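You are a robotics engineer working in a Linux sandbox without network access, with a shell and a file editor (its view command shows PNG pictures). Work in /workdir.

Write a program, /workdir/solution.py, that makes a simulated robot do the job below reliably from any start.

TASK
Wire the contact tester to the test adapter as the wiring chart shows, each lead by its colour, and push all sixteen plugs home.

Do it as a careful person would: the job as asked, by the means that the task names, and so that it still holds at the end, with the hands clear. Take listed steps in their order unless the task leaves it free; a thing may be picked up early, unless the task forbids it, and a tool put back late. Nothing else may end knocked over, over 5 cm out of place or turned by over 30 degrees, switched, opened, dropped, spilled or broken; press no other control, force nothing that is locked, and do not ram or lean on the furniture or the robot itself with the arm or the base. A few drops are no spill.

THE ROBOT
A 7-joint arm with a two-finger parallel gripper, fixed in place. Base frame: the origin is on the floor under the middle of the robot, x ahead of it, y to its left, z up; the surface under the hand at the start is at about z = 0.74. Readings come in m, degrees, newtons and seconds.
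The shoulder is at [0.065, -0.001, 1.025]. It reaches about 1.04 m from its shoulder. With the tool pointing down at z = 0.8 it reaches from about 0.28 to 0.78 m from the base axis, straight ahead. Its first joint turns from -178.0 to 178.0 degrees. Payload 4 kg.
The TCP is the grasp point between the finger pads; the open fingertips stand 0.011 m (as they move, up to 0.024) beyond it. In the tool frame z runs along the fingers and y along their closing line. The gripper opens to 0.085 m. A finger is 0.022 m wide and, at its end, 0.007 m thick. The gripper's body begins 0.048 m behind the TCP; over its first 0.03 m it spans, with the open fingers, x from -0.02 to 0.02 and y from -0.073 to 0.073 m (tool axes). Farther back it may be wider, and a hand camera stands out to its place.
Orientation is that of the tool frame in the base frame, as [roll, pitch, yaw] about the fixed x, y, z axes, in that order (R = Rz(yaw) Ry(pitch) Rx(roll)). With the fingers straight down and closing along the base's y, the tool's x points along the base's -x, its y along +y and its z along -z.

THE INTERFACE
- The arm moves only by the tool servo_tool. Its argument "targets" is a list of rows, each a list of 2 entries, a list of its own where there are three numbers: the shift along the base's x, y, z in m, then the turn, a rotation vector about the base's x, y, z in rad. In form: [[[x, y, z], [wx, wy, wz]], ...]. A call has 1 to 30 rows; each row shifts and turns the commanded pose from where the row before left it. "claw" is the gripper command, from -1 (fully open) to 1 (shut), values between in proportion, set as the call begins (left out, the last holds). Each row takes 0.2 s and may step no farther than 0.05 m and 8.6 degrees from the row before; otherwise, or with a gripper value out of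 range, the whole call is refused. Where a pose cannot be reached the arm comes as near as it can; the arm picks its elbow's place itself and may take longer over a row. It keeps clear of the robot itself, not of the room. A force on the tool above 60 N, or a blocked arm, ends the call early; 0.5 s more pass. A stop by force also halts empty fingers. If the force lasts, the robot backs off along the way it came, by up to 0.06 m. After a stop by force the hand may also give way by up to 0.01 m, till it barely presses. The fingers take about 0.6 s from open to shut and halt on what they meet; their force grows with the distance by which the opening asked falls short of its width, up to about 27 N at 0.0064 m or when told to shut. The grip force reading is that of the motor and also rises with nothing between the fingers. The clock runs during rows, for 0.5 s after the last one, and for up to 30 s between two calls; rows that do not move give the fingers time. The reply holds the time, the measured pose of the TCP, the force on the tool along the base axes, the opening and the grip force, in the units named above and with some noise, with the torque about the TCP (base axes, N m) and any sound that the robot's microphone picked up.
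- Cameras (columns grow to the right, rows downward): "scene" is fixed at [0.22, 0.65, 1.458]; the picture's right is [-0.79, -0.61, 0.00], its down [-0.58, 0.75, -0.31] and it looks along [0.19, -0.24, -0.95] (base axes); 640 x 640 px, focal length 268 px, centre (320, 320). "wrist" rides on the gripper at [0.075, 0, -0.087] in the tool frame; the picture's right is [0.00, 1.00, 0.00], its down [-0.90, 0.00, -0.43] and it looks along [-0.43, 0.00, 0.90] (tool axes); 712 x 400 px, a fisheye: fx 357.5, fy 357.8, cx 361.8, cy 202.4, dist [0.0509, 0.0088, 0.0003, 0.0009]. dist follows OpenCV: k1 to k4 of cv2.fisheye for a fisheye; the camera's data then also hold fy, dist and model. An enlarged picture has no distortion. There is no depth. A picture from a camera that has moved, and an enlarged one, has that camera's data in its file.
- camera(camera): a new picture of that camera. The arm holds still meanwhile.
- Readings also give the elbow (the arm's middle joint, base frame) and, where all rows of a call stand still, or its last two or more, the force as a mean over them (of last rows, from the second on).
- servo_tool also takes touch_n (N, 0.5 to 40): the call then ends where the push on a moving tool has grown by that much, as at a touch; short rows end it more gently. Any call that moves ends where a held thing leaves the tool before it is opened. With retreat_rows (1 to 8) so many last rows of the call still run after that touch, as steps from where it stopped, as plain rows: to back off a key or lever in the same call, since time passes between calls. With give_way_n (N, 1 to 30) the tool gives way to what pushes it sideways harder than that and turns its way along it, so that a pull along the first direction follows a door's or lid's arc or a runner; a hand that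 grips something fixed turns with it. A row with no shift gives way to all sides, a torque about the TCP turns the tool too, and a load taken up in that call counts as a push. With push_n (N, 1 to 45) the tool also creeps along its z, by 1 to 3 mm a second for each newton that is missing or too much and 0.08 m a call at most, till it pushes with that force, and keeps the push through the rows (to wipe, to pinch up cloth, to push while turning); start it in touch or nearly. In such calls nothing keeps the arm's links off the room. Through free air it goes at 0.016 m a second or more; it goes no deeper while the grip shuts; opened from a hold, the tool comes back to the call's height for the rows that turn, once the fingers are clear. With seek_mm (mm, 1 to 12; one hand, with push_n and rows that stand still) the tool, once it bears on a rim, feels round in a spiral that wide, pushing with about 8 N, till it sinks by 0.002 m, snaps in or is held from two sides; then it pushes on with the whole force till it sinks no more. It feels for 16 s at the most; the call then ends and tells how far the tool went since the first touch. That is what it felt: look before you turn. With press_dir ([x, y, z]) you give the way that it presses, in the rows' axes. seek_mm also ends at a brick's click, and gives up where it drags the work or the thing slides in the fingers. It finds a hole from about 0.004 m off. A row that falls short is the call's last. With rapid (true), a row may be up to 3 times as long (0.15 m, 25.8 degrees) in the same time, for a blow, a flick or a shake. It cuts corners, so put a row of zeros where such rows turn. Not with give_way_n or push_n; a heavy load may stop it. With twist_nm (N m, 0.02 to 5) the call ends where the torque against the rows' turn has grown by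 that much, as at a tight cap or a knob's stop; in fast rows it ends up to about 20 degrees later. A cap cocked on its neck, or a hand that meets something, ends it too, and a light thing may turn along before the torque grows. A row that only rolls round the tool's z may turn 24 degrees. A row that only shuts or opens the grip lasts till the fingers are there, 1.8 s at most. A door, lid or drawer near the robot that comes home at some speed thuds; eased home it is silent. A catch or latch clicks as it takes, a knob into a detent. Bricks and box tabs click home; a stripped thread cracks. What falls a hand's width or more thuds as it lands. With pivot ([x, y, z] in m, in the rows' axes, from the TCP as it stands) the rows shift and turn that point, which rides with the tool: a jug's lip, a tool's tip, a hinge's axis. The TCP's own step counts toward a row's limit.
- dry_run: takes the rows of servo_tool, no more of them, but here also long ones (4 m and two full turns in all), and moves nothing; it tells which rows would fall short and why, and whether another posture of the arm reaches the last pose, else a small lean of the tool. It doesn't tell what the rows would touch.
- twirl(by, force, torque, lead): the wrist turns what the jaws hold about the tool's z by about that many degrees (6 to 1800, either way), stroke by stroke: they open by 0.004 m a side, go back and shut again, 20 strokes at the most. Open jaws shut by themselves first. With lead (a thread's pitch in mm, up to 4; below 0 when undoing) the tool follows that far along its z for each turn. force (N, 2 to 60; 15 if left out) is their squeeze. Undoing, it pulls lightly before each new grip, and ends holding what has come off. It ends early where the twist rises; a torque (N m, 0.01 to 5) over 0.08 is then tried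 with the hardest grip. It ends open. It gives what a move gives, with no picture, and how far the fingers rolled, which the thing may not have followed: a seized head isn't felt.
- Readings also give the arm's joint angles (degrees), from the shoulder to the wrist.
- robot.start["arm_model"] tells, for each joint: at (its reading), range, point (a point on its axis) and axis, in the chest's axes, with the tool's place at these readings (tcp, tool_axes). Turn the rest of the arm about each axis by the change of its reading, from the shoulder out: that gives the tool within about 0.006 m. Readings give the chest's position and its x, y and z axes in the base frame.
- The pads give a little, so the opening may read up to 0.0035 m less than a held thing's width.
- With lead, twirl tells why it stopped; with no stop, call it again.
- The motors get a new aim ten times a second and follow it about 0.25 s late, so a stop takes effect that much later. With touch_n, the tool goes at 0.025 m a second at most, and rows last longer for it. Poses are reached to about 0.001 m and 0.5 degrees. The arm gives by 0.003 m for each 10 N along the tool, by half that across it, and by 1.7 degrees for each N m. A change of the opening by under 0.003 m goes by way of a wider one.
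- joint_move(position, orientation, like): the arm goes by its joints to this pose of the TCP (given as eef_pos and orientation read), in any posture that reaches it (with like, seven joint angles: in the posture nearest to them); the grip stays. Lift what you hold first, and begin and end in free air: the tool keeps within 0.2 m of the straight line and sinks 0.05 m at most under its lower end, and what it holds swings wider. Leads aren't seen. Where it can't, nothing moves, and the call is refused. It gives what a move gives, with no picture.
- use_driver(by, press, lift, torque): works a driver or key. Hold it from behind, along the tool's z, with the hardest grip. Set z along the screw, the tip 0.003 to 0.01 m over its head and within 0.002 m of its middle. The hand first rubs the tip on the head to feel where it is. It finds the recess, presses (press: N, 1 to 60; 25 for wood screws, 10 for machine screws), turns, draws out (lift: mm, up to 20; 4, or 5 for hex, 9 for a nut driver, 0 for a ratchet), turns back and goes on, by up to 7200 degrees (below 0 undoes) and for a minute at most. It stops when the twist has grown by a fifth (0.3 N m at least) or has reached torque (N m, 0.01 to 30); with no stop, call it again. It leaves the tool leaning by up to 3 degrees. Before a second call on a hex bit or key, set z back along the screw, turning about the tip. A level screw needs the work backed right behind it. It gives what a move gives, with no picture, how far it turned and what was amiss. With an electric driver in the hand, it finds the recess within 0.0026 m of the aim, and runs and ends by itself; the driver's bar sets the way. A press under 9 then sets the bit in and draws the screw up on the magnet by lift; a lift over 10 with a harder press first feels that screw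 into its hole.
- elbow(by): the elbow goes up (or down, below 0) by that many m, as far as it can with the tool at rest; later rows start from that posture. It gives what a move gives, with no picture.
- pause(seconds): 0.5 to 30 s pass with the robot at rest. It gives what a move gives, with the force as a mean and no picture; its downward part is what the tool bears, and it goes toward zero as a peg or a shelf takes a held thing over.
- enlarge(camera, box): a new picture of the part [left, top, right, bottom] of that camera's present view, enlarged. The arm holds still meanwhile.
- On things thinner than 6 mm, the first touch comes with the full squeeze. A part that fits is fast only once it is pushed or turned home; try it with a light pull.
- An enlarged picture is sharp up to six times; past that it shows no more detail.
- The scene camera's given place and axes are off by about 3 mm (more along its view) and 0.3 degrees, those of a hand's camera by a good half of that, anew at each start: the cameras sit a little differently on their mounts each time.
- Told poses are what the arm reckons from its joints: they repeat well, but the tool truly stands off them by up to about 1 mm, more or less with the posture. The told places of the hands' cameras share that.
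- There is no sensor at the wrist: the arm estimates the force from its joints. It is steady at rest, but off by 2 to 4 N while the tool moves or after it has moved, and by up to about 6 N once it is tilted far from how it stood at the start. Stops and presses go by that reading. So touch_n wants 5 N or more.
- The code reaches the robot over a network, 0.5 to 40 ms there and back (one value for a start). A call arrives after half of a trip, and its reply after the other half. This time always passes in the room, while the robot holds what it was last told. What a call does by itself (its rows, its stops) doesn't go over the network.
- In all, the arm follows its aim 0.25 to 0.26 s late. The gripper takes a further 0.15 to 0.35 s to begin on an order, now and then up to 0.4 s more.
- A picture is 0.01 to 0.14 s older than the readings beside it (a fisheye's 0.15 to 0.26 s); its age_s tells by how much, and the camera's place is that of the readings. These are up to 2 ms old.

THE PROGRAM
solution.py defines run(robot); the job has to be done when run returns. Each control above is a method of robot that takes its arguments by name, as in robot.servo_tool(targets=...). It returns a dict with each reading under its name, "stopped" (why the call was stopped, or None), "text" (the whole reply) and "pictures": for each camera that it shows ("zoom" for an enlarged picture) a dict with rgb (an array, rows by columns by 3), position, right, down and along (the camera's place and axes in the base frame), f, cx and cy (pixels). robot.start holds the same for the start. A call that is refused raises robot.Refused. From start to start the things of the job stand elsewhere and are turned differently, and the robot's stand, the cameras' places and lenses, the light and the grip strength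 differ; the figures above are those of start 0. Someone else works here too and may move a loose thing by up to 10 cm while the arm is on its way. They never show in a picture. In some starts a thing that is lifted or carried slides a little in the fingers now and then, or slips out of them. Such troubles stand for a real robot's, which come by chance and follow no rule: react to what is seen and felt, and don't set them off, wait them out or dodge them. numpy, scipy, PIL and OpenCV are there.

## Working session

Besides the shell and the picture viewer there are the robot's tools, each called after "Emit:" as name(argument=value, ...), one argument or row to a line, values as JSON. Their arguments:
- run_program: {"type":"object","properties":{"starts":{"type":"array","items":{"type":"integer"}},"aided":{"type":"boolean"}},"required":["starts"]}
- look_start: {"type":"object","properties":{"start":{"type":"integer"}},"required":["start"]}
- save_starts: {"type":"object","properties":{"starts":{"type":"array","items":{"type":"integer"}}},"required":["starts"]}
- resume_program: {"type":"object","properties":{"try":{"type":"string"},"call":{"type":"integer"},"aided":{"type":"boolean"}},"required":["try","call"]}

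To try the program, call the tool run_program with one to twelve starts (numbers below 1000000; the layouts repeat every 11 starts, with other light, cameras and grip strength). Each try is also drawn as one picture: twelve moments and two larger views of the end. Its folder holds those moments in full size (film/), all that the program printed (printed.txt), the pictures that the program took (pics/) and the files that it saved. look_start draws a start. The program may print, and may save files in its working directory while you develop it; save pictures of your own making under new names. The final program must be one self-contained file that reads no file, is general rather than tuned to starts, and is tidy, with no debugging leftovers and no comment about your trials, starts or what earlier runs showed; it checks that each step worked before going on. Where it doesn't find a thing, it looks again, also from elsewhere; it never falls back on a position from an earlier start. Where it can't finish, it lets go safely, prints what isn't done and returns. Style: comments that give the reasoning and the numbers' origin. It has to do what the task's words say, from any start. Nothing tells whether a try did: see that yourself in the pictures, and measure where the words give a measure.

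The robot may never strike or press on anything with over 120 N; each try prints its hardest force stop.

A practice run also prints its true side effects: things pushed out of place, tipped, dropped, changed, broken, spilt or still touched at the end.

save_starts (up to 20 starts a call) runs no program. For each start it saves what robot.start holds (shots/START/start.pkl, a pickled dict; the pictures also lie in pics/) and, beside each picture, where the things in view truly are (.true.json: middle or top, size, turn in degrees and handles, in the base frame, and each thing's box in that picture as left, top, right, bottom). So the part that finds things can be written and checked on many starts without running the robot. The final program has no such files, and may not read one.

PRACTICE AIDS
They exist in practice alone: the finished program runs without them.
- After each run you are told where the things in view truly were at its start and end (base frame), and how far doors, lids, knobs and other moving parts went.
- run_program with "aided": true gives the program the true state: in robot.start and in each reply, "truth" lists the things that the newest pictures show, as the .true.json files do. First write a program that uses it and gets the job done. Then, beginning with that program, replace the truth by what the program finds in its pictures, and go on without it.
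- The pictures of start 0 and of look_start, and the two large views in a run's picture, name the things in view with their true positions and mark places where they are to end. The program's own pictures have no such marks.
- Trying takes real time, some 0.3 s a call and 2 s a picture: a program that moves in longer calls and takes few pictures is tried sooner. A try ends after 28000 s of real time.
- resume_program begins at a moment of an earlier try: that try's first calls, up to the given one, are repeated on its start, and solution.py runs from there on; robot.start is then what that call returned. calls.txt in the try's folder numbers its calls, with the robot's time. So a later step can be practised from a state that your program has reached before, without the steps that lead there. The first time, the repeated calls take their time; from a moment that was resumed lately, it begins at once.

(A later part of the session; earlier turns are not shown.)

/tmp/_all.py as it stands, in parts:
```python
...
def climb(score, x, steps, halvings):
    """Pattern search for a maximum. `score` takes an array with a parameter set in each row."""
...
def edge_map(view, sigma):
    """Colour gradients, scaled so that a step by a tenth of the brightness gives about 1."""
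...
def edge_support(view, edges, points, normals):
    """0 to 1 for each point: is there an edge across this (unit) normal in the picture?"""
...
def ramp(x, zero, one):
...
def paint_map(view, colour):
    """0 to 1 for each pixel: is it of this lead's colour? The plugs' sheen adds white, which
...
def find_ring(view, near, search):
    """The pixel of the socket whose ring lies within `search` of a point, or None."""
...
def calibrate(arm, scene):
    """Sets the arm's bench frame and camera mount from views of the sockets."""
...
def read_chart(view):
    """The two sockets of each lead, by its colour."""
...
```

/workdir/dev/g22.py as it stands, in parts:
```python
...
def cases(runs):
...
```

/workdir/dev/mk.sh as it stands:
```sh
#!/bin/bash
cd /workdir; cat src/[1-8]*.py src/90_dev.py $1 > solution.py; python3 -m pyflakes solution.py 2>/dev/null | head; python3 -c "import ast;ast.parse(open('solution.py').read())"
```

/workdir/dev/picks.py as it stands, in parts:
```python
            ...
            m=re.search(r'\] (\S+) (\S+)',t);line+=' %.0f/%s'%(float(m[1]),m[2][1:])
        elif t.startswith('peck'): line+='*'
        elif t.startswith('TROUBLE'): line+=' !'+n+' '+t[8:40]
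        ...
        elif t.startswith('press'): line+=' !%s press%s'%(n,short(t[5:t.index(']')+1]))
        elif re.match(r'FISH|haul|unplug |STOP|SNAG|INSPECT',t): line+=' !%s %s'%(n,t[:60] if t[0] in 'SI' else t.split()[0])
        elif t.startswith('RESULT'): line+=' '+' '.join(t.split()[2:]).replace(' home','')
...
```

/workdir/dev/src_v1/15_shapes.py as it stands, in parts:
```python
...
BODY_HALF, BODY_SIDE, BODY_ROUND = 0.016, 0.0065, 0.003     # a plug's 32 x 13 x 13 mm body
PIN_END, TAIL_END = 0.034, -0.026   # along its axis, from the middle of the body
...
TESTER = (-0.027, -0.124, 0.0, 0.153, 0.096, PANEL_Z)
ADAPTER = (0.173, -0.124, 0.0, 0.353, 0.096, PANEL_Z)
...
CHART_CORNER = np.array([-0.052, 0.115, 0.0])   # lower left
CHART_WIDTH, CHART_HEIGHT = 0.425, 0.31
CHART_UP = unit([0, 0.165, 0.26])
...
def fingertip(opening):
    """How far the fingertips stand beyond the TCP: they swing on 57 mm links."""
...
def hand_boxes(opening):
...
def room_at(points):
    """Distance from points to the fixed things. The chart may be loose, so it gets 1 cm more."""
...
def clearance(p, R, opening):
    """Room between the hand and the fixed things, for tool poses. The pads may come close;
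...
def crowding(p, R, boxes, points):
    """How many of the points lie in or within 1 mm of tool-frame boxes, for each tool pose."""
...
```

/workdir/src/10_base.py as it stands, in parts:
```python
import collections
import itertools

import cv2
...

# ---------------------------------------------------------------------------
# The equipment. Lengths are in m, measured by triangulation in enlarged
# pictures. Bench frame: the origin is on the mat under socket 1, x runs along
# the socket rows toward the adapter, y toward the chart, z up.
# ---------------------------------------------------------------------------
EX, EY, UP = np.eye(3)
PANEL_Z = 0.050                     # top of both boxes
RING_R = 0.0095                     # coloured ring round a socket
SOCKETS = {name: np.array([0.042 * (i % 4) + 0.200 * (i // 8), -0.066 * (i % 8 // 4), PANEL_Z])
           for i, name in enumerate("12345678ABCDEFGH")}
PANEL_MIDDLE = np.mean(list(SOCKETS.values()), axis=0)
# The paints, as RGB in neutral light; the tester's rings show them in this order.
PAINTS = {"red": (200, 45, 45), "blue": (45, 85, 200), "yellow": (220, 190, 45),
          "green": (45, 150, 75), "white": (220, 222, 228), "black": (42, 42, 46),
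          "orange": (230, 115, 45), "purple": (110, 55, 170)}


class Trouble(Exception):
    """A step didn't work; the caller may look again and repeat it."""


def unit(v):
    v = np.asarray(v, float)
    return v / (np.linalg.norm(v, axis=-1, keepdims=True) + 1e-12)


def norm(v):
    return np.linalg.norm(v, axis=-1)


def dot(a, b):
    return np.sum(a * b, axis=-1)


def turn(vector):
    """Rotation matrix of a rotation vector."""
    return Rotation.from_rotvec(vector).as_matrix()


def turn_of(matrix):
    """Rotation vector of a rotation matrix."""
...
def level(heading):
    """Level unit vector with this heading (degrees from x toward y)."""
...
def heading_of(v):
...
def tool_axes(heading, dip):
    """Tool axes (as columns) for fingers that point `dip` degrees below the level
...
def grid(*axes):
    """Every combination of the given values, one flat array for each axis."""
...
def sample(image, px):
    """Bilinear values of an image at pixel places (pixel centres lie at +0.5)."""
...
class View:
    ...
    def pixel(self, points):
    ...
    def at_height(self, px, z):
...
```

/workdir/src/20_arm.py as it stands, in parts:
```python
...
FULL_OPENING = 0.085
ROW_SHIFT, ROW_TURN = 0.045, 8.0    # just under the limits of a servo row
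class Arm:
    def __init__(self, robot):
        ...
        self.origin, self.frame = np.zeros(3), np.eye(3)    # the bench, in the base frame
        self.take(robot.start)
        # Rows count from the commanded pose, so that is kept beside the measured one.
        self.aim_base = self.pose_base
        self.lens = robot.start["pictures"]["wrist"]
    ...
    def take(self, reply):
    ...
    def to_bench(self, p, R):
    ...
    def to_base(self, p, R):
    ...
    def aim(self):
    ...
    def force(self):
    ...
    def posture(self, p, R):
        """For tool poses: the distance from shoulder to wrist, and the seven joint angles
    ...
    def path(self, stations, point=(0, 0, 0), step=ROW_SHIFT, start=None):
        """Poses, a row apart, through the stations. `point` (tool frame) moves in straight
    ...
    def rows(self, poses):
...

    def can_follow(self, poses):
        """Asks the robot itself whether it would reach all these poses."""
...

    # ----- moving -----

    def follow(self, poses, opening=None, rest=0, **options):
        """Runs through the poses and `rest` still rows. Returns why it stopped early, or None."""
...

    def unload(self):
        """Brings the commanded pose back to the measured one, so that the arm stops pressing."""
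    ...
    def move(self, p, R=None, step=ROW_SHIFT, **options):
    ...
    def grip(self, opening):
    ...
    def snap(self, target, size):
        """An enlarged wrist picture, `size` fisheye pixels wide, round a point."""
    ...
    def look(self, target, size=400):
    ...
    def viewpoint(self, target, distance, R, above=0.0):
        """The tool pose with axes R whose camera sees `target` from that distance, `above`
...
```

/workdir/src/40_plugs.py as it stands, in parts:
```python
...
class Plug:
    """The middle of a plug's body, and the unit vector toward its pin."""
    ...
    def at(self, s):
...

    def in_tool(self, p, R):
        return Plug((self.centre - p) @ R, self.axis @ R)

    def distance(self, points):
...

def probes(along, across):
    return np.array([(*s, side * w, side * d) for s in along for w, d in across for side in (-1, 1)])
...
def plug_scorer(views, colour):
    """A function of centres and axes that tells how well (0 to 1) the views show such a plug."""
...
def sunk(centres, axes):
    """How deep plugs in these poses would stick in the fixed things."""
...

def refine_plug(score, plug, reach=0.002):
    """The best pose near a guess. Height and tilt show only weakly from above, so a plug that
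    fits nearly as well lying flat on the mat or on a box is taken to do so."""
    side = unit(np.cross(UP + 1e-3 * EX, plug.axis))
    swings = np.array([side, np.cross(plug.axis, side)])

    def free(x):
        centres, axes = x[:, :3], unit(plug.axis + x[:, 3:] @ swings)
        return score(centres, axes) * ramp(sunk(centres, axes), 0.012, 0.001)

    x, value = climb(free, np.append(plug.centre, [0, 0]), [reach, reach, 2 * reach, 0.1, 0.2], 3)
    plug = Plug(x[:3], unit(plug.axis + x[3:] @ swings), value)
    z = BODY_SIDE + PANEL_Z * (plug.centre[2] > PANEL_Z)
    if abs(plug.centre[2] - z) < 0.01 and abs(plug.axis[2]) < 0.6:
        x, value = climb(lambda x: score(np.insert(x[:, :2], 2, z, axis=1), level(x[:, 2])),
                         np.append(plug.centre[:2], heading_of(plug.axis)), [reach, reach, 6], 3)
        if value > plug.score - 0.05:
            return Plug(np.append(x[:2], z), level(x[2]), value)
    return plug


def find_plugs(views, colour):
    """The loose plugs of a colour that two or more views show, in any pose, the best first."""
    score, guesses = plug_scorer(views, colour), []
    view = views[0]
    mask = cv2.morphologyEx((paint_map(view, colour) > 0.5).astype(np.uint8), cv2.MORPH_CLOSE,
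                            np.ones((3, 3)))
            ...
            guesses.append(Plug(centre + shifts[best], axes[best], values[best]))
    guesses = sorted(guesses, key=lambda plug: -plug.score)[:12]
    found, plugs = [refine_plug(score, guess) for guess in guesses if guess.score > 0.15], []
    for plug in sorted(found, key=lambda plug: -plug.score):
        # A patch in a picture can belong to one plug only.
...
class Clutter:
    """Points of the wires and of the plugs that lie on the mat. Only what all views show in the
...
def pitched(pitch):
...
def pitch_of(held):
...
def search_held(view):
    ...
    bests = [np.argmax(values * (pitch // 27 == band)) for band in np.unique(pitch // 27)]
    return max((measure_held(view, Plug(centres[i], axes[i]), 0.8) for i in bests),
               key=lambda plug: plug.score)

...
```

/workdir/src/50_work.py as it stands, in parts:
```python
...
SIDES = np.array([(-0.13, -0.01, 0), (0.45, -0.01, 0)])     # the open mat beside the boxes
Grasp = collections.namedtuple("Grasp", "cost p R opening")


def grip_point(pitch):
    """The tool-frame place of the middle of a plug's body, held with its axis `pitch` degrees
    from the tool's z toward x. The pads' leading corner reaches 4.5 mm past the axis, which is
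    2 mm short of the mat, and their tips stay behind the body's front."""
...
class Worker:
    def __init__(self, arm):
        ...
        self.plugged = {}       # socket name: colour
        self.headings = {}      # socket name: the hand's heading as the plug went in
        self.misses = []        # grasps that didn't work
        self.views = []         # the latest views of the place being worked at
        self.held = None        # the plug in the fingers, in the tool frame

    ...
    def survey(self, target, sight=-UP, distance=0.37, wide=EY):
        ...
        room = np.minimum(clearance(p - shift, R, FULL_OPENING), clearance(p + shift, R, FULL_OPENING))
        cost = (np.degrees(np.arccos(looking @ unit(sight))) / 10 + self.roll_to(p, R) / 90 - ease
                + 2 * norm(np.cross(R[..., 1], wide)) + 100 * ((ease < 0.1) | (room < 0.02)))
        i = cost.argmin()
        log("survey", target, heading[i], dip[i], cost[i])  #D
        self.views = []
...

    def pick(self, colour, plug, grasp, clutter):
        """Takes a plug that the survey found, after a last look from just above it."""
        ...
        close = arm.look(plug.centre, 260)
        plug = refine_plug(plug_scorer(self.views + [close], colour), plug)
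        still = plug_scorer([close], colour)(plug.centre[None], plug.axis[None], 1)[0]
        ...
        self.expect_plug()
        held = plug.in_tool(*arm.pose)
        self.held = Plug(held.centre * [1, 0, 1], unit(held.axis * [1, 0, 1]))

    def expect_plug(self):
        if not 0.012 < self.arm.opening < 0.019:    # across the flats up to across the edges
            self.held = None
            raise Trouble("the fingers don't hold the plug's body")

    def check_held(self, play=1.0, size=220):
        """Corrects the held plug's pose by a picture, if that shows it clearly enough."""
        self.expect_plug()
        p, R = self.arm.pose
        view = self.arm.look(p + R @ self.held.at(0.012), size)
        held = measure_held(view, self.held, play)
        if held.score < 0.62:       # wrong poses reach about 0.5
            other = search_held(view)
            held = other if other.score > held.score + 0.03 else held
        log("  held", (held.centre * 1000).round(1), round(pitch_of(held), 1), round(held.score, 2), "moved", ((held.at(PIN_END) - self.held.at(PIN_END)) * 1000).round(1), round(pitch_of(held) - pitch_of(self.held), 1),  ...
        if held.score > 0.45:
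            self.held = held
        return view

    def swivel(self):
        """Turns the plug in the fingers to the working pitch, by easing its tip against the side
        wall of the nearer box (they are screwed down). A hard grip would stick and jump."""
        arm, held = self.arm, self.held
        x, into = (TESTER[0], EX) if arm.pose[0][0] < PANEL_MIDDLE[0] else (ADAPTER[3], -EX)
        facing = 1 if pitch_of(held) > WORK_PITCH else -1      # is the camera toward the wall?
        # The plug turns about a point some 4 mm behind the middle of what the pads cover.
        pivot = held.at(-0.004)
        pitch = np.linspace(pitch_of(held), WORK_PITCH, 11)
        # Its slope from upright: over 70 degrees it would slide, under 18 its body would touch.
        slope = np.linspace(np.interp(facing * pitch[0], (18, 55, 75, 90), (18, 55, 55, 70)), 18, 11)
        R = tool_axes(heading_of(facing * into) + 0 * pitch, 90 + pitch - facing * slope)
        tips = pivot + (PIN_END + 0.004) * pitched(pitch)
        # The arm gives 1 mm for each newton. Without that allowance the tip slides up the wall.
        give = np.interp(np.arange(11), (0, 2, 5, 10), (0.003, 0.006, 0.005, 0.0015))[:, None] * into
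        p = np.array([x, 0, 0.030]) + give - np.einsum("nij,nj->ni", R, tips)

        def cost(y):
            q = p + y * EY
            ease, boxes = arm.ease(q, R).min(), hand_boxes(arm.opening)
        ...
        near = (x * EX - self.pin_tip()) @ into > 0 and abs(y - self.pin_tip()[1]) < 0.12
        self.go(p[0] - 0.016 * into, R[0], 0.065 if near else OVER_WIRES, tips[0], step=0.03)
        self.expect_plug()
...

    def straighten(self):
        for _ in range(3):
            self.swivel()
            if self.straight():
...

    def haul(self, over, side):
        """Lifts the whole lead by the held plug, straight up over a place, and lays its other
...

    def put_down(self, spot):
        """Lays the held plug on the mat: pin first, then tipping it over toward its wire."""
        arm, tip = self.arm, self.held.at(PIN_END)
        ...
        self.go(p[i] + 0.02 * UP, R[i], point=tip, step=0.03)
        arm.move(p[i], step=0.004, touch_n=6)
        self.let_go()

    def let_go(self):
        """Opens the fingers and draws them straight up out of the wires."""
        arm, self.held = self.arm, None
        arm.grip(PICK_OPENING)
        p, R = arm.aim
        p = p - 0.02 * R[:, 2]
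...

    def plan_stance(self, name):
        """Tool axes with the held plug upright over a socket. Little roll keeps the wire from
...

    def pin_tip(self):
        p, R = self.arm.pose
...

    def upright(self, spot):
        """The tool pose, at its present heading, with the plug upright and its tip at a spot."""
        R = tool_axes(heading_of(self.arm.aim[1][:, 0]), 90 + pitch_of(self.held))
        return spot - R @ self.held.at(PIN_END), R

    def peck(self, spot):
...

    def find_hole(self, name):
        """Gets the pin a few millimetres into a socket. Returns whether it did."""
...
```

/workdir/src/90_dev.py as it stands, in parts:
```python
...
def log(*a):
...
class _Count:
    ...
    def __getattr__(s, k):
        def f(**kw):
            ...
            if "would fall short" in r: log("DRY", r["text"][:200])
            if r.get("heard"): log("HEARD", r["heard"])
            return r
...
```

```bash
cd /workdir; cp -r src dev/src_v2; python3 - <<'E'
def sub(p,old,new):
    s=open(p).read();assert s.count(old)==1,(p,old,s.count(old));open(p,'w').write(s.replace(old,new))
def between(p,a,b,new):
    s=open(p).read();i=s.index(a);j=s.index(b,i) if b else len(s);open(p,'w').write(s[:i]+new+s[j:])

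# ---- arm
p='src/20_arm.py'
between(p,"    def can_follow","    # ----- moving","")
sub(p,"        self.take(robot.start)\n","        self.take(robot.start)\n        self.heard = \"\"     # the sounds of the latest move\n")
between(p,"    def follow","    def unload",'''    def astray(self):
        """How far the tool is from its commanded pose; a turn counts as at 10 cm from the axis."""
        (p, R), (aim_p, aim_R) = self.pose, self.aim
        return max(norm(p - aim_p), 0.1 * norm(turn_of(R @ aim_R.T)))

    def follow(self, poses, opening=None, rest=0, **options):
        """Runs through the poses and `rest` still rows. Returns why it stopped early, or None."""
        poses = list(poses) + [poses[-1] if len(poses) else self.aim] * rest
        if opening is not None:
            options["claw"] = float(np.clip(1 - 2 * opening / FULL_OPENING, -1, 1))
        self.heard = ""
        for first in range(0, len(poses), 30):
            part = poses[first:first + 30]
            self.take(self.robot.servo_tool(targets=self.rows(part), **options))
            self.heard += str(self.reply.get("heard", ""))
            self.aim_base = self.to_base(*part[-1])
            if self.reply["stopped"] or self.astray() > 0.025:      # more than any push bends it
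                if not self.reply["stopped"]: log("SHORT", self.pose[0], self.aim[0], self.joints)  #D
                self.aim_base = self.pose_base
                return self.reply["stopped"] or "it fell short"
        return None

    def travel(self, stations, point=(0, 0, 0), step=ROW_SHIFT, rest=1, **options):
        """Goes through free air. The arm lets its elbow sag sideways as the hand turns, so long
        ways go in stretches with the elbow raised again after each."""
        poses = self.path(stations, point, step)
        stretches = np.array_split(np.arange(len(poses)), -(-len(poses) // 14))
        for stretch in stretches:
            stopped = self.follow([poses[i] for i in stretch],
                                  rest=rest if stretch is stretches[-1] else 0, **options)
            if not stopped and self.astray() > 0.004:
                log("RESYNC", self.pose[0], self.aim[0], self.joints)  #D
                self.aim_base = self.pose_base      # a stop under load leaves the two out of step
                stopped = self.move(*poses[stretch[-1]])
            if not self.reply["stopped"] and abs(self.joints[2]) > 30 and self.pose[0][2] > 0.06:
                self.take(self.robot.elbow(by=0.3))
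            if stopped or self.astray() > 0.007:
                self.aim_base = self.pose_base
                raise Trouble(f"the arm didn't get there ({stopped or 'it fell short'})")

''')

# ---- plugs
p='src/40_plugs.py'
between(p,"def refine_plug","def find_plugs",'''def refine_plug(score, plug, reach=0.002):
    """The best pose near a guess. Height and tilt show only weakly from above, and pin up looks
    much like pin down. So what is usual wins a close call: lying flat, else hanging pin down."""
    def fit(axis):
        side = unit(np.cross(UP + 1e-3 * EX, axis))
        swings = np.array([side, np.cross(axis, side)])

        def merit(x):
            centres, axes = x[:, :3], unit(axis + x[:, 3:] @ swings)
            return (score(centres, axes) * ramp(sunk(centres, axes), 0.012, 0.001)
                    - 0.15 * np.maximum(axes[:, 2], 0))

        x, value = climb(merit, np.append(plug.centre, [0, 0]), [reach, reach, 2 * reach, 0.1, 0.2], 3)
        return Plug(x[:3], unit(axis + x[3:] @ swings), value)

    plug = max(fit(plug.axis), fit(unit(level(heading_of(plug.axis)) - 0.6 * UP)), key=score_of)
    z = BODY_SIDE + PANEL_Z * (plug.centre[2] > PANEL_Z)
    if abs(plug.centre[2] - z) < 0.01 and abs(plug.axis[2]) < 0.6:
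        x, value = climb(lambda x: score(np.insert(x[:, :2], 2, z, axis=1), level(x[:, 2])),
                         np.append(plug.centre[:2], heading_of(plug.axis)), [reach, reach, 6], 3)
        if value > plug.score - 0.05:
            return Plug(np.append(x[:2], z), level(x[2]), value)
    return plug


''')
sub(p,"def probes(along","def score_of(plug):\n    return plug.score\n\n\ndef probes(along")
sub(p,"sorted(guesses, key=lambda plug: -plug.score)","sorted(guesses, key=score_of, reverse=True)")
sub(p,"sorted(found, key=lambda plug: -plug.score)","sorted(found, key=score_of, reverse=True)")
sub(p,"""for i in bests),
               key=lambda plug: plug.score)""","for i in bests), key=score_of)")
between(p,"GAPS = ",None,'''def wire_across(view, socket):
    """Does a wire cross the bare panel round a socket's ring? The held pin hides the far side."""
    edges = edge_map(view, 0.0003 * view.f / norm(socket - view.place))
    px = view.pixel(socket + (RING_R + 0.002) * level(heading_of(view.place - socket) + np.arange(-150, 151)))
    return np.hypot(*(norm(sample(gradient, px)) for gradient in edges)).max() > 3.5


GAPS = np.arange(-0.001, 0.014, 0.00025)    # under a standing plug; it pops out at about 11 mm
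HOME_GAP = 0.0011       # a close view is good to 0.3 mm; a pinched wire leaves 2 mm or more


def seat_profile(view, socket, play):
    """How well a view shows a plug standing in a socket with each of the GAPS under its body, and
    how well it shows the ring. The plug is measured against that ring, which is sought within
    `play`, so that the camera's own error drops out."""
    edges = edge_map(view, max(0.8, 0.0002 * view.f / norm(socket - view.place)))
    toward = unit((view.place - socket) * [1, 1, 0])
    aside = np.cross(UP, toward)
    rim = level(heading_of(toward) + np.arange(-120, 121, 8.0))     # the plug hides the rest

    def ring(shifts):
        centres = socket + np.insert(shifts, 2, 0, axis=1)[:, None]
        return (edge_support(view, edges, centres + RING_R * rim, rim).mean(axis=1)
                - 0.1 * (norm(shifts) / play) ** 2)

    shifts = np.column_stack(grid(*[np.arange(-play, play, 0.0004)] * 2))
    shift, ring_fit = climb(ring, shifts[ring(shifts).argmax()], [0.0002] * 2, 1)
    gap, sway = grid(GAPS, [-0.0004, -0.0002, 0, 0.0002, 0.0004])
    centres = socket + np.append(shift, BODY_HALF) + gap[:, None] * UP + sway[:, None] * aside
    score = outline_scorer(view, edges, outline_of("ends", "flanks", "tail"))
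    fits = [score(centres, 0 * centres - UP, roll, aside) for roll in (0, 8, -8, 18, -18, 30, -30, 45)]
    seat_profile.last = shift  #D
    return np.max(fits, axis=0).reshape(len(GAPS), -1).max(axis=1), ring_fit


def standing_gap(views, socket, colour):
    """The gap under the plug of this colour in a socket, or None if the views show too little of
    it. A view counts as far as it is from the side and shows ring, outline and colour."""
    total, evidence = 0.0, 0.0
    for view in views:
        upper = view.pixel(socket + np.linspace(0.02, 0.04, 5)[:, None] * UP)
        weight = (ramp(sample(paint_map(view, colour), upper).mean(), 0.1, 0.5)
                  * ramp(norm(unit(socket - view.place)[:2]), 0.35, 0.6)
                  * sample(view.known, view.pixel(socket[None]))[0])
        if weight > 0:
            profile, ring_fit = seat_profile(view, socket, 0.003)
            weight *= ramp(ring_fit, 0.45, 0.65) * ramp(profile.max(), 0.4, 0.55)
            total, evidence = total + weight * profile, evidence + weight
    return GAPS[np.argmax(total)] if evidence > 1.1 else None


''')

# ---- work
p='src/50_work.py'
sub(p,'''Grasp = collections''','''SNAG_N = 8              # above the force reading's own error, below the 11 N that pull a plug out
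Grasp = collections''')
sub(p,"        self.headings = {}      # socket name: the hand's heading as the plug went in\n","")
sub(p,'''        cost = (np.degrees(np.arccos(looking @ unit(sight))) / 10 + self.roll_to(p, R) / 90 - ease
                + 2 * norm(np.cross(R[..., 1], wide)) + 100 * ((ease < 0.1) | (room < 0.02)))
''','''        cost = (np.degrees(np.arccos(looking @ unit(sight))) / 10 + self.roll_to(p, R) / 90 - ease
                + 2 * norm(np.cross(R[..., 1], wide))
                + 100 * ((ease < 0.1) | (room < 0.02) | (p[:, 2] < OVER_WIRES + 0.01)))
''')
sub(p,'''        self.held = Plug(held.centre * [1, 0, 1], unit(held.axis * [1, 0, 1]))
''','''        self.held = Plug(held.centre * [1, 0, 1], unit(held.axis * [1, 0, 1]))
        if not in_the_open(plug) and self.snags([(arm.aim[0] + 0.14 * UP, arm.aim[1])]):
            arm.move(grasp.p + 0.01 * UP, step=0.008, touch_n=6)
            self.held = None
            raise Trouble("a wire is caught in the grip")

    def snags(self, stations):
        """Draws the held plug through stations, feeling for a wire that holds it back."""
        return bool(self.arm.follow(self.arm.path(stations, step=0.015), touch_n=SNAG_N)
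                    and self.arm.reply["stopped"])

    def roll_clear(self, plug):
        """Rolls a plug that lies along a wall out onto the mat under the shut fingertips, since a
        finger needs 3 cm beside it. Each stroke turns it onto its next flat. Returns whether it did."""
        arm, across = self.arm, unit(np.cross(UP, plug.axis))
        top = np.append(plug.centre[:2], 2 * BODY_SIDE)
        before, room, after = room_at(top + 0.032 * UP + np.array([[-0.002], [0], [0.002]]) * across)
        if plug.centre[2] > 0.025 or not 0.004 < room < 0.038 or abs(after - before) < 0.002:
            return False
        across *= np.sign(after - before)
        if room_at(top + 0.032 * UP + 0.03 * across) < 0.025:      # it lies in a slot
            return False
        flip, skew, tilt, lean, lead = grid([0, 180], [0, -15, 15, -30, 30], [0, -8, 8, -16, 16],
                                            np.arange(-40, 41, 10), np.arange(-0.002, 0.0081, 0.002))
        R = turn(np.radians(lean)[:, None] * across) @ tool_axes(heading_of(across) + flip + skew, 90.0 + tilt)
        # The lower edge of the two 7 mm thick fingertips goes on the plug's middle.
        edge = fingertip(0) * UP - np.clip(0.05 * R[:, 2, 1:2], -0.007, 0.007) * EY
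        p = top + lead[:, None] * across - np.einsum("nij,nj->ni", R, edge)
        cost = (abs(skew) / 15 + abs(tilt) / 6 + abs(lean) / 20 + np.exp(lead / 0.003)
                + 100 * (np.minimum(arm.ease(p, R), arm.ease(p + 0.05 * across, R)) < 0.05)
                + 100 * (np.minimum(clearance(p, R, 0), clearance(p + 0.04 * UP, R, 0)) < 0.0015)
                + 100 * crowding(p, R, hand_boxes(0), self.standing()))
        i = cost.argmin()
        log("ROLL", room, "skew", skew[i], "tilt", tilt[i], "lean", lean[i], "lead", lead[i], cost[i])  #D
        if cost[i] >= 100:
            return False
        self.go(p[i] + 0.025 * UP, R[i], opening=0)
        for start in p[i] + np.arange(0, 0.04 - room, 2 * BODY_SIDE)[:, None] * across:
            arm.move(np.append(start[:2], arm.aim[0][2]), step=0.01)
            if not arm.move(start - 0.005 * UP, step=0.003, touch_n=5):
                break
            low = arm.pose[0] - 0.0012 * UP     # presses with about 4 N
            log("  stroke", (arm.pose[0] - start) * 1000)  #D
            end = low + 0.026 * across
            arm.follow(arm.path([(q, R[i]) for q in (low, end, end + 0.015 * UP)], step=0.003))
        self.let_go(0)
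        return True
''')
sub(p,'''    def swivel(self):
        """Turns the plug in the fingers to the working pitch, by easing its tip against the side
        wall of the nearer box (they are screwed down). A hard grip would stick and jump."""
        arm, held = self.arm, self.held
        x, into = (TESTER[0], EX) if arm.pose[0][0] < PANEL_MIDDLE[0] else (ADAPTER[3], -EX)
''','''    def swivel(self, anchor):
        """Turns the plug in the fingers to the working pitch, by easing its tip against the side
        wall of a box (they are screwed down): the nearer one, if a lead with its other plug in
        socket `anchor` reaches there. A hard grip would stick and jump."""
        arm, held = self.arm, self.held
        walls = [(x, into) for x, into in [(TESTER[0], EX), (ADAPTER[3], -EX)]
                 if anchor is None or abs(x - SOCKETS[anchor][0]) < LEAD_REACH - 0.06]
        x, into = min(walls, key=lambda wall: abs(wall[0] - arm.pose[0][0]))
''')
sub(p,'''        self.go(p[0] - 0.016 * into, R[0], 0.065''','''        if anchor and (self.pin_tip() - x * EX) @ into > 0.05:
            self.arc(np.array([x, y, OVER_WIRES]) - 0.06 * into, R[0], anchor)
        self.go(p[0] - 0.016 * into, R[0], 0.065''')
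sub(p,'''    def straighten(self):
        for _ in range(3):
            self.swivel()''','''    def straighten(self, anchor):
        for _ in range(3):
            self.swivel(anchor)''')
between(p,"    def haul","    def put_down",'''    def haul(self, twin, side):
        """Lifts the whole lead by the held plug, straight up over the place of its twin, and lays
        that on the open mat with the pin pointing away from the robot. Gives up at a snag."""
        arm, tail = self.arm, self.held.at(TAIL_END)
        inward = np.sign(PANEL_MIDDLE[0] - side[0]) * EX
        spot = side - 0.03 * inward + 0.03 * EY
        over = np.array([twin[0], np.clip(twin[1], -0.14, 0.12), 0])    # away from edge and chart
        top = LEAD_HANG + (OVER_WIRES if (twin - side) @ inward > 0.1 else 0.02)
        places = np.array([over + 0.28 * UP, over + top * UP, spot + top * UP,
                           spot + (LEAD_HANG - 0.01) * UP,
                           spot + 0.06 * inward - 0.10 * EY + (LEAD_HANG - 0.10) * UP,
                           spot + 0.13 * inward - 0.11 * EY + 0.24 * UP])
        R = tool_axes(*grid(np.arange(0, 181, 15.0), np.arange(20, 91, 10.0)))
        ease = np.min([arm.ease(place - R @ tail, R) for place in places], axis=0)
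        # High up, a hand that points across the arm drives the elbow down.
        askew = np.max([abs(arm.posture(place - R @ tail, R)[1][4]) for place in places], axis=0)
        R = R[np.argmax(3 * np.minimum(ease, 0.7) - askew / 30 - 0.5 * norm(turn_of(R @ arm.aim[1].T)))]
        log("  haul", over, top, ease.max(), R[:, 2])  #D
        p, Q = arm.aim
        if self.snags([(p + UP * max(0, 0.22 - p[2]), Q)]):
            log("SNAG first")  #D
            return arm.move(p, step=0.015)
        self.go(places[0] - R @ tail, R, 0.2, tail, step=0.03)
        if self.snags([(places[1] - R @ tail, R)]):
            log("SNAG second", arm.pose[0], arm.force)  #D
            return arm.move(places[0] - R @ tail, step=0.015)
        arm.travel([(places[2] - R @ tail, R)], step=0.015, rest=6)     # the twin stops swinging
        arm.look(spot + 0.1 * UP)  #D
        arm.travel([(place - R @ tail, R) for place in places[3:]], step=0.015)

''')
sub(p,'''    def let_go(self):
        """Opens the fingers and draws them straight up out of the wires."""
        arm, self.held = self.arm, None
        arm.grip(PICK_OPENING)
''','''    def let_go(self, opening=PICK_OPENING):
        """Opens the fingers and draws them straight up out of the wires."""
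        arm, self.held = self.arm, None
        if abs(arm.opening - opening) > 0.002:
            arm.grip(opening)
''')
between(p,"    def plan_stance","    def pin_tip",'''    def plan_stance(self, name, held, entry=0.0):
        """Tool axes with a held plug upright over a socket, and room for the hand `entry` farther
        ahead too. Little roll keeps the wire from winding round the fingers; the camera should
        look past the standing plugs."""
        arm = self.arm
        heading = np.arange(-180, 180, 5.0)
        R = tool_axes(heading, np.full_like(heading, 90 + pitch_of(held)))
        p = SOCKETS[name] - R @ held.at(BODY_HALF)
        ahead = p + entry * level(heading)
        ease = np.minimum(arm.ease(p, R), arm.ease(ahead + 0.11 * UP, R))
        boxes, standing = hand_boxes(PICK_OPENING), self.standing()
        standing = standing[norm((standing - SOCKETS[name])[:, :2]) > 0.01]
        cost = (3 * (1 - ease) + (self.roll_to(p, R) / 60) ** 2 + 100 * (ease < 0)
                + 100 * (clearance(ahead + 0.015 * UP, R, PICK_OPENING) < 0.005)
                + 5 * np.maximum(crowding(p, R, boxes, standing), crowding(ahead, R, boxes, standing))
                + 0.3 * np.sqrt(crowding(p, R, boxes, standing + 0.03 * UP))
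                + 0.3 * np.sqrt(crowding(p, R, (0.01, -0.018, -0.06, 0.06, 0.018, 0.06), standing)))
        i = cost.argmin()
        log("  stance", name, heading[i], ease[i], cost[i])  #D
        return R[i]

    def arc(self, goal, R, anchor):
        """Brings the pin to a place over the wires in a high arc round the lead's other plug, so
        that no slack trails through the standing plugs."""
        arm, tip = self.arm, self.held.at(PIN_END)
        places = np.linspace(self.pin_tip(), goal, 7)[:-1]
        away = norm((places - SOCKETS[anchor])[:, :2])
        # With both plugs upright, their tips are as far apart as their tails.
        places[:, 2] = PANEL_Z - PIN_LENGTH + np.sqrt(np.maximum(LEAD_REACH ** 2 - away ** 2, 0.1 ** 2))
        places[0, 2] = OVER_WIRES
        stations = [(places[0] - arm.aim[1] @ tip, arm.aim[1])]
        for place in places[1:]:
            while place[2] > OVER_WIRES and arm.ease(place - R @ tip, R) < 0.1:
                place[2] -= 0.01
            stations.append((place - R @ tip, R))
        arm.travel(stations + [(goal - R @ tip, R)], tip, step=0.03)

    def carry(self, name, anchor):
        """Brings the pin over a socket."""
        R, tip = self.plan_stance(name, self.held), self.held.at(PIN_END)
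        goal = SOCKETS[name] + (OVER_WIRES - PANEL_Z) * UP
        if anchor:
            self.arc(goal, R, anchor)
        else:
            self.go(goal - R @ tip, R, point=tip, step=0.03)
        self.expect_plug()

''')
sub(p,'''    def upright(self, spot):
        """The tool pose, at its present heading, with the plug upright and its tip at a spot."""
        R = tool_axes(heading_of(self.arm.aim[1][:, 0]), 90 + pitch_of(self.held))
        return spot - R @ self.held.at(PIN_END), R
''','''    def heading(self):
        return heading_of(self.arm.aim[1][:, 0])

    def upright(self, spot, held=None):
        """The tool pose, at its present heading, with the plug upright and its tip at a spot."""
        held = held or self.held
        R = tool_axes(self.heading(), 90 + pitch_of(held))
        return spot - R @ held.at(PIN_END), R
''')
between(p,"    def find_hole",None,'''    def find_hole(self, name, rake):
        """Gets the pin a few millimetres into a socket, after raking wires away by `rake` (if None,
        only where one is seen). Returns the socket's place as seen from here, or None."""
        arm, socket = self.arm, SOCKETS[name]
        arm.move(*self.upright(socket + 0.016 * UP), step=0.015, rest=2)
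        view = self.check_held(0.6, 270)
        if not self.straight():
            return None
        px = find_ring(view, socket, 0.004)
        if px is not None:
            socket = view.at_height(px, PANEL_Z)
        log("  ring", None if px is None else ((socket - SOCKETS[name]) * 1000).round(1))  #D
        ahead, aside = level(self.heading()), level(self.heading() + 90)
        # A touch beside the hole tells how far the tip really is from the camera.
        floor = self.peck(socket + 0.006 * aside)
        if not arm.reply["stopped"]:
            return None
        sight = unit(self.held.at(PIN_END) - arm.mount[0])
        if abs(floor - PANEL_Z - 0.003) > 0.001:        # else it may stand on a wire
            shift = sight * (FLOOR_Z - floor) / (arm.pose[1] @ sight)[2]
            self.held = Plug(self.held.centre + shift, self.held.axis)
        if rake or (rake is None and wire_across(view, socket)):
            self.rake(socket, rake or 0.02)
        for a, b in [(0, 0), (1, 0), (-1, 0), (0, 1), (0, -1), (2, 0), (-2, 0)]:
            if self.peck(socket + 0.0025 * (a * ahead + b * aside)) < PANEL_Z - 0.004:
                return socket
        return None

    def rake(self, socket, reach):
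        """Pushes wires away from a socket with the pin, so that the plug won't pinch them."""
        arm = self.arm
        arm.move(np.append(arm.aim[0][:2], self.upright(socket + 0.006 * UP)[0][2]), step=0.006)
        places = [socket + 0.006 * UP, socket + 0.0015 * UP]
        for way in (reach * EY, -reach * EY, 0.014 * EX, -0.014 * EX):    # the neighbours are near in x
            places += [socket + 0.005 * unit(way) + 0.0008 * UP, socket + way + 0.0008 * UP, places[1]]
        arm.follow(arm.path([self.upright(place) for place in places], step=0.008))
        log("  rake", reach)  #D

    def push(self):
        """Pushes the held plug the rest of the way. Returns whether it was heard to snap."""
        arm = self.arm
        # It takes about 17 N, for which the arm gives 5 to 10 mm.
        rest = PIN_LENGTH - (PANEL_Z - self.pin_tip()[2])
        arm.move(arm.pose[0] - (rest + 0.013) * UP, step=0.003, touch_n=24)
        log("  push", ((self.pin_tip()[2] - PANEL_Z) * 1000).round(1), arm.force.round(1), arm.heard, bool(arm.reply["stopped"]), arm.opening, arm.reply["finger_force"])  #D
        snapped = "snap" in arm.heard
        arm.unload()
        return snapped

    def press(self, name, socket):
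        """Presses on the shoulders of a standing plug, where the fingers can't slide. Starts and
        ends with open fingers round the plug."""
        arm = self.arm
        home = socket + (2 * BODY_HALF + fingertip(0.009)) * UP
        arm.move(home + 0.016 * UP, tool_axes(self.heading(), 90.0), step=0.01)
        arm.grip(0.009)     # the tail's root is that thick
        arm.move(home - 0.018 * UP, step=0.003, touch_n=30)
        log("  press", ((arm.pose[0] - home) * 1000).round(1), arm.force.round(1), arm.heard, bool(arm.reply["stopped"]), arm.opening)  #D
        if arm.pose[0][2] < home[2] - 0.004:
            del self.plugged[name]
            raise Trouble(f"no plug stands in socket {name}")
        arm.move(arm.pose[0] + 0.003 * UP)
        arm.grip(PICK_OPENING)
        arm.move(*self.upright(socket - PIN_LENGTH * UP, STANDING_HOLD), step=0.008)

    def stands_proud(self, socket):
        """Does a picture from between the open fingers show a gap under the plug?"""
        profile, _ = seat_profile(self.arm.look(socket + BODY_HALF * UP, 220), socket, 0.0015)
        log("  seat", GAPS[profile.argmax()] * 1000, profile.max(), profile[GAPS < HOME_GAP].max(), _, seat_profile.last * 1000)  #D
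        return profile.max() > max(0.4, profile[GAPS < HOME_GAP].max() + 0.02)

    def insert(self, colour, name, anchor, rake=None):
        """Brings the held plug to a socket and pushes it home. It snaps even with a wire pinched
        under it, so a picture decides; then it is drawn out again and the wire raked away."""
        for attempt in range(5):
            self.expect_plug()
            if not self.straight():
                self.straighten(anchor)
            if norm((self.pin_tip() - SOCKETS[name]) * [1, 1, 0.3]) > 0.02:
                self.carry(name, anchor)
            socket = self.find_hole(name, rake)
            if socket is None:
                rake = 0    # raking may be what shifted the plug in the fingers
                continue
            snapped = self.push()
            self.arm.grip(PICK_OPENING)
            self.plugged[name], self.held = colour, None
            if not snapped or self.stands_proud(socket):
                self.press(name, socket)
                if attempt < 4 and self.stands_proud(socket):
                    self.unplug(name)
                    rake = 0.025 + 0.004 * attempt
                    continue
            self.let_go()
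            self.arm.look(SOCKETS[name], 300)  #D
            log("RESULT", colour, name, "home")  #D
            return
        raise Trouble("the pin didn't find its socket")

    def straddle(self, name):
        """Puts the open fingers round a standing plug. They go down shut beside it and open only
        there, so that no wire that arches over the plug gets between them."""
        arm, entry = self.arm, 0.021    # half a finger's and half a plug's width, with some play
        R = self.plan_stance(name, STANDING_HOLD, entry)
        p = SOCKETS[name] - R @ STANDING_HOLD.at(BODY_HALF)
        beside = p + entry * unit(R[:, 0] * [1, 1, 0])
        self.go(beside + 0.08 * UP, R, opening=0)
        arm.move(beside + 0.004 * UP, step=0.008, touch_n=SNAG_N)
        arm.grip(PICK_OPENING)
        arm.move(p, step=0.005, touch_n=SNAG_N)
        log("  straddle", (arm.pose[0] - p) * 1000)  #D
        if norm(arm.pose[0] - p) > 0.006:
            raise Trouble(f"the fingers can't get at socket {name}")

    def unplug(self, name):
        """Draws out the standing plug that is between the open fingers."""
        arm = self.arm
        arm.grip(0)
        log("  unplug", arm.opening)  #D
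        if arm.opening < 0.012:
            del self.plugged[name]
        self.expect_plug()
        del self.plugged[name]
        self.held = Plug(SOCKETS[name] + BODY_HALF * UP, -UP).in_tool(*arm.pose)
        arm.move(arm.aim[0] + 0.03 * UP, step=0.004)
        log("  unplugged", arm.heard, arm.force, arm.opening)  #D


''')
sub(p,'''        held = plug.in_tool(*arm.pose)
        self.held = Plug(held.centre * [1, 0, 1], unit(held.axis * [1, 0, 1]))
''','''        self.held = plug.gripped(*arm.pose)
''')
sub(p,".in_tool(",".gripped(")
sub('src/40_plugs.py','''    def in_tool(self, p, R):
        return Plug((self.centre - p) @ R, self.axis @ R)
''','''    def gripped(self, p, R):
        """Its pose in the frame of a tool whose pads have centred it."""
        return Plug((self.centre - p) @ R * [1, 0, 1], unit(self.axis @ R * [1, 0, 1]))
''')
sub(p,'''

def grip_point''','''STANDING_HOLD = Plug(np.array([-0.002, 0, 0.020]), pitched(WORK_PITCH))     # for drawing one out


def side_of(place):
    return SIDES[int(place[0] > PANEL_MIDDLE[0])]


def in_the_open(plug):
    """Does it lie on the mat beside the boxes?"""
    return 0 < plug.centre[2] < 0.045 and not TESTER[0] < plug.centre[0] < ADAPTER[3]


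def grip_point''')
sub('src/15_shapes.py',"MAT = (","PIN_LENGTH = PIN_END - BODY_HALF\nMAT = (")

open('src/60_job.py','w').write('''# ---------------------------------------------------------------------------
# The job
# ---------------------------------------------------------------------------
Choice = collections.namedtuple("Choice", "cost plug grasp clutter views")


class Job:
    def __init__(self, robot):
        self.robot = robot
        self.mishaps = Trouble, robot.Refused
        self.arm = Arm(robot)
        self.worker = Worker(self.arm)
        self.chart = {}         # colour: its two sockets
        self.sides = {}         # colour: the side on which the lead was last seen
        self.doubtful = []      # sockets whose plugs the last inspection didn't see home

    def find_bench(self):
        scene, start = self.robot.start["pictures"]["scene"], self.arm.pose_base
        for _ in range(3):
            try:
                return calibrate(self.arm, scene)
            except self.mishaps:
                # Back out of the scene camera's way, for a new picture.
                self.arm.travel([self.arm.to_bench(*start)])
                scene = self.robot.camera(camera="scene")["pictures"]["scene"]
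        raise Trouble("the tester and the adapter weren't found")

    def study_chart(self):
        """Reads the chart from one place after another, till two readings agree."""
        middle, readings = CHART_CORNER + CHART_WIDTH / 2 * EX + 0.15 * CHART_UP, []
        for sight, distance in [((0, 1, -0.9), 0.45), ((0, 1, -1.4), 0.42), ((0.3, 1, -0.7), 0.5)]:
            for view in self.worker.survey(middle, sight, distance, EX):
                with contextlib.suppress(Trouble):
                    readings.append(read_chart(view))
                    if readings.count(readings[-1]) == 2:
                        return readings[-1]
        raise Trouble("the chart can't be read")

    def prepare(self):
        self.find_bench()
        self.chart = self.study_chart()
        log(self.chart)  #D
        surveys = [self.worker.survey(side) for side in SIDES]
        for colour in self.chart:
            found = [find_plugs(views, colour)[:2] for views in surveys]
            self.sides[colour] = SIDES[np.argmax([sum(plug.score ** 4 for plug in plugs) for plugs in found])]

    # ----- one lead -----

    def search(self, colour):
        """Looks in one place after another; yields the loose plugs of a colour where it sees any."""
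        side = self.sides[colour]
        outward = np.sign(side[0] - PANEL_MIDDLE[0]) * EX
        places = [(side, -UP), (PANEL_MIDDLE + 0.1 * outward, -UP), (PANEL_MIDDLE - 0.1 * outward, -UP),
                  (side - 0.12 * EY, (0, 0.5, -1)), (side + 0.12 * (outward + EY), -UP),
                  (SIDES.sum(axis=0) - side, -UP)]
        for place, sight in places:
            views = self.worker.survey(place, sight)
            # Plugs in plain sight score over 0.7, look-alikes up to about 0.62.
            plugs = [plug for plug in find_plugs(views, colour) if plug.score > 0.64 and all(
                norm(plug.centre - SOCKETS[name] - 0.02 * UP) > 0.015 for name in self.worker.plugged)]
            log(colour, "x", plugs)  #D
            if plugs:
                yield plugs, views

    def choose(self, colour, anchor):
        """The best Choice of a plug to take (or None), and all plugs seen on the way."""
        seen, choices = [], []
        for plugs, views in self.search(colour):
            plugs, clutter = plugs[:1 if anchor else 2], Clutter(views)
            seen += plugs
            for plug in plugs:
                grasp = self.worker.plan_grasp(plug, clutter)
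                if grasp:
                    # The plug that is left behind swings away from the one taken, so the one nearer
                    # to the chart or to the bench's edge goes first.
                    outer = np.sign(plug.centre[1] - np.mean([other.centre[1] for other in plugs]))
                    bonus = outer * np.interp(plug.centre[1], (-0.15, -0.08, 0.02, 0.12), (-2, 0, 0, 2.5))
                    cost = grasp.cost - bonus + 20 * (not in_the_open(plug))
                    choices.append(Choice(cost, plug, grasp, clutter, views))
            if any(choice.cost < 20 for choice in choices) or (anchor and plugs[0].score > 0.72):
                break
        return min(choices, key=lambda choice: choice.cost, default=None), sorted(seen, key=score_of)[::-1]

    def fish(self, colour, anchor, seen):
        """Fetches a plug that the fingers can't get at onto the open mat, by its twin."""
        worker = self.worker
        log("FISH", colour, anchor, seen)  #D
        self.sides[colour] = side_of(SOCKETS[anchor])
        worker.straddle(anchor)
        worker.unplug(anchor)
        worker.haul(seen[0].centre if seen else SOCKETS[anchor], self.sides[colour])
        worker.insert(colour, anchor, None)

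    def advance(self, colour, may_roll):
        """One step toward having both plugs of a lead in."""
        worker = self.worker
        free = [name for name in self.chart[colour] if name not in worker.plugged]
        anchor = next((name for name in self.chart[colour] if name not in free), None)
        choice, seen = self.choose(colour, anchor)
        # Grasps that cost over 7 are far askew or shallow, and often lose the plug.
        if may_roll and seen and (choice is None or choice.grasp.cost > 7) and worker.roll_clear(seen[0]):
            return
        if anchor and (choice is None or choice.cost + 4 * len(worker.misses) > 26):
            worker.misses.clear()
            self.fish(colour, anchor, seen)
            return
        if choice is None:
            raise Trouble(f"no {colour} plug can be taken")
        plug = choice.plug
        worker.pick(colour, plug, choice.grasp, choice.clutter, choice.views)
        self.sides[colour] = side = side_of(SOCKETS[anchor] if anchor else plug.centre)
        twins = [other for other in seen if norm(other.centre - plug.centre) > 0.012]
        if not anchor and not any(in_the_open(twin) for twin in twins):
            worker.haul((twins or [plug])[0].centre, side)
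        worker.insert(colour, min(free, key=lambda name: abs(SOCKETS[name][0] - side[0])), anchor)
        worker.misses.clear()

    def recover(self, colour):
        """Empties the hand after a mishap, putting a plug down on the mat if it can."""
        worker = self.worker
        with contextlib.suppress(*self.mishaps):
            if worker.held is not None:
                worker.expect_plug()
                worker.put_down(self.sides[colour])
        worker.let_go()

    def connect(self, colour):
        self.worker.misses.clear()
        for step in range(9):
            if all(name in self.worker.plugged for name in self.chart[colour]):
                break
            try:
                self.advance(colour, may_roll=step % 4 != 3)
            except self.mishaps as mishap:
                print(f"{colour} lead: {mishap}; looking again")
                log("TROUBLE", mishap)  #D
                self.recover(colour)

    # ----- all of them -----

    def inspect(self):
        """The sockets whose plugs can't be seen home, from any of several sides."""
        doubtful, views = [], []
        for names, inward in [("12345678", EX), ("ABCDEFGH", -EX)]:
            names = [name for name in names if name in self.worker.plugged]
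            for sight in (0.4 * EY + 0.8 * inward, EY - 0.2 * inward, 0.4 * EY - 0.8 * inward):
                if not names:
                    break
                middle = np.mean([SOCKETS[name] for name in names], axis=0)
                views += self.worker.survey(middle + 0.02 * UP, sight - UP, 0.25, 0 * EX)
                gaps = {name: standing_gap(views, SOCKETS[name], self.worker.plugged[name]) for name in names}
                log("inspect", {k: g and round(g * 1000, 2) for k, g in gaps.items()})  #D
                names = [name for name, gap in gaps.items() if gap is None or gap > HOME_GAP]
            doubtful += names
        return doubtful

    def make_sure(self, name):
        """Presses a doubtful plug and looks at it closely. Returns whether that was all it needed."""
        worker, socket, colour = self.worker, SOCKETS[name], self.worker.plugged[name]
        log("INSPECT", name)  #D
        try:
            R = tool_axes(heading_of(worker.plan_stance(name, STANDING_HOLD)[:, 0]), 90.0)
            worker.go(np.append(socket[:2], OVER_WIRES + fingertip(0)), R, opening=PICK_OPENING)
            worker.press(name, socket)
            if not worker.stands_proud(socket):
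                worker.let_go()
                return "pop" not in self.arm.heard
            worker.unplug(name)
            anchor = next((other for other in self.chart[colour] if other in worker.plugged), None)
            worker.insert(colour, name, anchor, rake=0.025)
        except self.mishaps as mishap:
            print(f"{colour} lead: {mishap}; looking again")
            log("TROUBLE", mishap)  #D
            self.recover(colour)
        return False

    def wire(self):
        """Connects the leads, those with the most slack first so that it lies under the others. Work
        on one lead can pull at another, so all are inspected at the end and mended if need be."""
        def span(colour):
            return norm(np.subtract(*map(SOCKETS.get, self.chart[colour]))).round(3)

        for _ in range(4):
            for colour in sorted(self.chart, key=span):
                self.connect(colour)
            self.doubtful = list(self.worker.plugged)
            self.doubtful = [name for name in self.inspect() if not self.make_sure(name)]
            if not self.undone():
                break

    def undone(self):
        return [name for name in SOCKETS if name in self.doubtful or name not in self.worker.plugged]

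    def stand_clear(self):
        with contextlib.suppress(*self.mishaps):
            self.worker.let_go()
            self.worker.go(*self.arm.viewpoint(PANEL_MIDDLE, 0.4, tool_axes(90.0, 65.0), above=9),
                           opening=FULL_OPENING)
            self.arm.look(PANEL_MIDDLE, 300); log("panel")  #D


def run(robot):
    job = Job(robot)
    try:
        job.prepare()
        job.wire()
    except job.mishaps as mishap:
        print(f"Stopped: {mishap}")
    if job.chart:
        job.stand_clear()
    undone = job.undone()
    print(f"Not done: sockets {', '.join(undone)}" if undone else "All sixteen plugs are home.")


''')
sub('src/10_base.py',"import collections\n","import collections\nimport contextlib\n")
p='src/50_work.py'
sub(p,"def pick(self, colour, plug, grasp, clutter):","def pick(self, colour, plug, grasp, clutter, views):")
sub(p,"plug_scorer(self.views + [close]","plug_scorer(views + [close]")
sub(p,"        self.views = []         # the latest views of the place being worked at\n","")
s=open(p).read().replace("self.views","views");open(p,'w').write(s)
sub(p,'''        arm.move(p[i], step=0.004, touch_n=6)
        self.let_go()
''','''        arm.move(p[i], step=0.004, touch_n=6)
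''')
sub(p,'"""Lays the held plug on the mat: pin first, then tipping it over toward its wire."""','"""Lowers the held plug till it touches the mat."""')
sub('src/90_dev.py','''            if r.get("heard")''','''            odd = [l for l in r["text"].splitlines() if l.split(":")[0] not in r and k == "servo_tool" and not l.startswith("stopped")]
            if odd: log("ODD", str(odd)[:250])
            if r.get("heard")''')
E
sed -i "s/FISH|haul|unplug |STOP|SNAG|INSPECT/FISH|haul|unplug |STOP|SNAG|INSPECT|ROLL|SHORT|RESYNC|ODD|rake/; s/        elif t.startswith('peck'): line+='\*'/        elif t.startswith('peck'): line+='*'\n        elif t.startswith('seat'): q=t.split();line+=' %sg%s'%('!' if float(q[1])>1 or float(q[2])<0.5 else '',q[1])+('(%.2f)'%float(q[2]) if float(q[2])<0.55 else '')/" dev/picks.py; : > dev/e0.py; dev/mk.sh dev/e0.py; cd dev; python3 - <<'E'
from g22 import *
import time
for run,colour,k,V,plug in cases(['015_start0','015_start3']):
    t=time.time();f=find_plugs(V[:2],colour)[:2];print(run,k,f,refine_plug(plug_scorer(V,colour),f[0]),round(time.time()-t,1))
E
```

```text
015_start0 67 [Plug([393.6 -29.2  16.7] h-55 up-29 s0.92)] Plug([393.9 -29.5  19.7] h-55 up-35 s0.90) 0.2
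015_start0 80 [Plug([394.7 -27.4  16.7] h-53 up-1 s0.87), Plug([189.2 -68.   74.4] h-165 up-6 s0.49)] Plug([394.7 -27.7  16.2] h-58 up-28 s0.91) 0.3
015_start0 365 [Plug([-133.6 -108.8    6.5] h-33 up0 s0.93), Plug([-153.4  -26.1   14.7] h61 up-20 s0.84)] Plug([-133.6 -108.8    6.5] h-33 up0 s0.93) 0.3
015_start0 403 [Plug([-129.6 -106.7    6.5] h-144 up0 s0.90)] Plug([-128.3 -105.7   10. ] h-144 up-3 s0.93) 0.4
015_start3 63 [Plug([399.8   4.1  18.7] h-42 up-33 s0.85)] Plug([399.8   4.1  18.7] h-42 up-33 s0.85) 0.2
015_start3 84 [Plug([483.5  -9.3  12.5] h45 up-7 s0.90)] Plug([483.5  -9.1  14. ] h46 up0 s0.88) 0.3
015_start3 314 [Plug([-58.5 -60.6  12.3] h-111 up-20 s0.84)] Plug([-58.5 -60.3  14.3] h-112 up-16 s0.84) 0.3
015_start3 708 [Plug([430.3  33.   18. ] h108 up-25 s0.77)] Plug([429.6  33.2  12.5] h108 up-0 s0.73) 0.2
```

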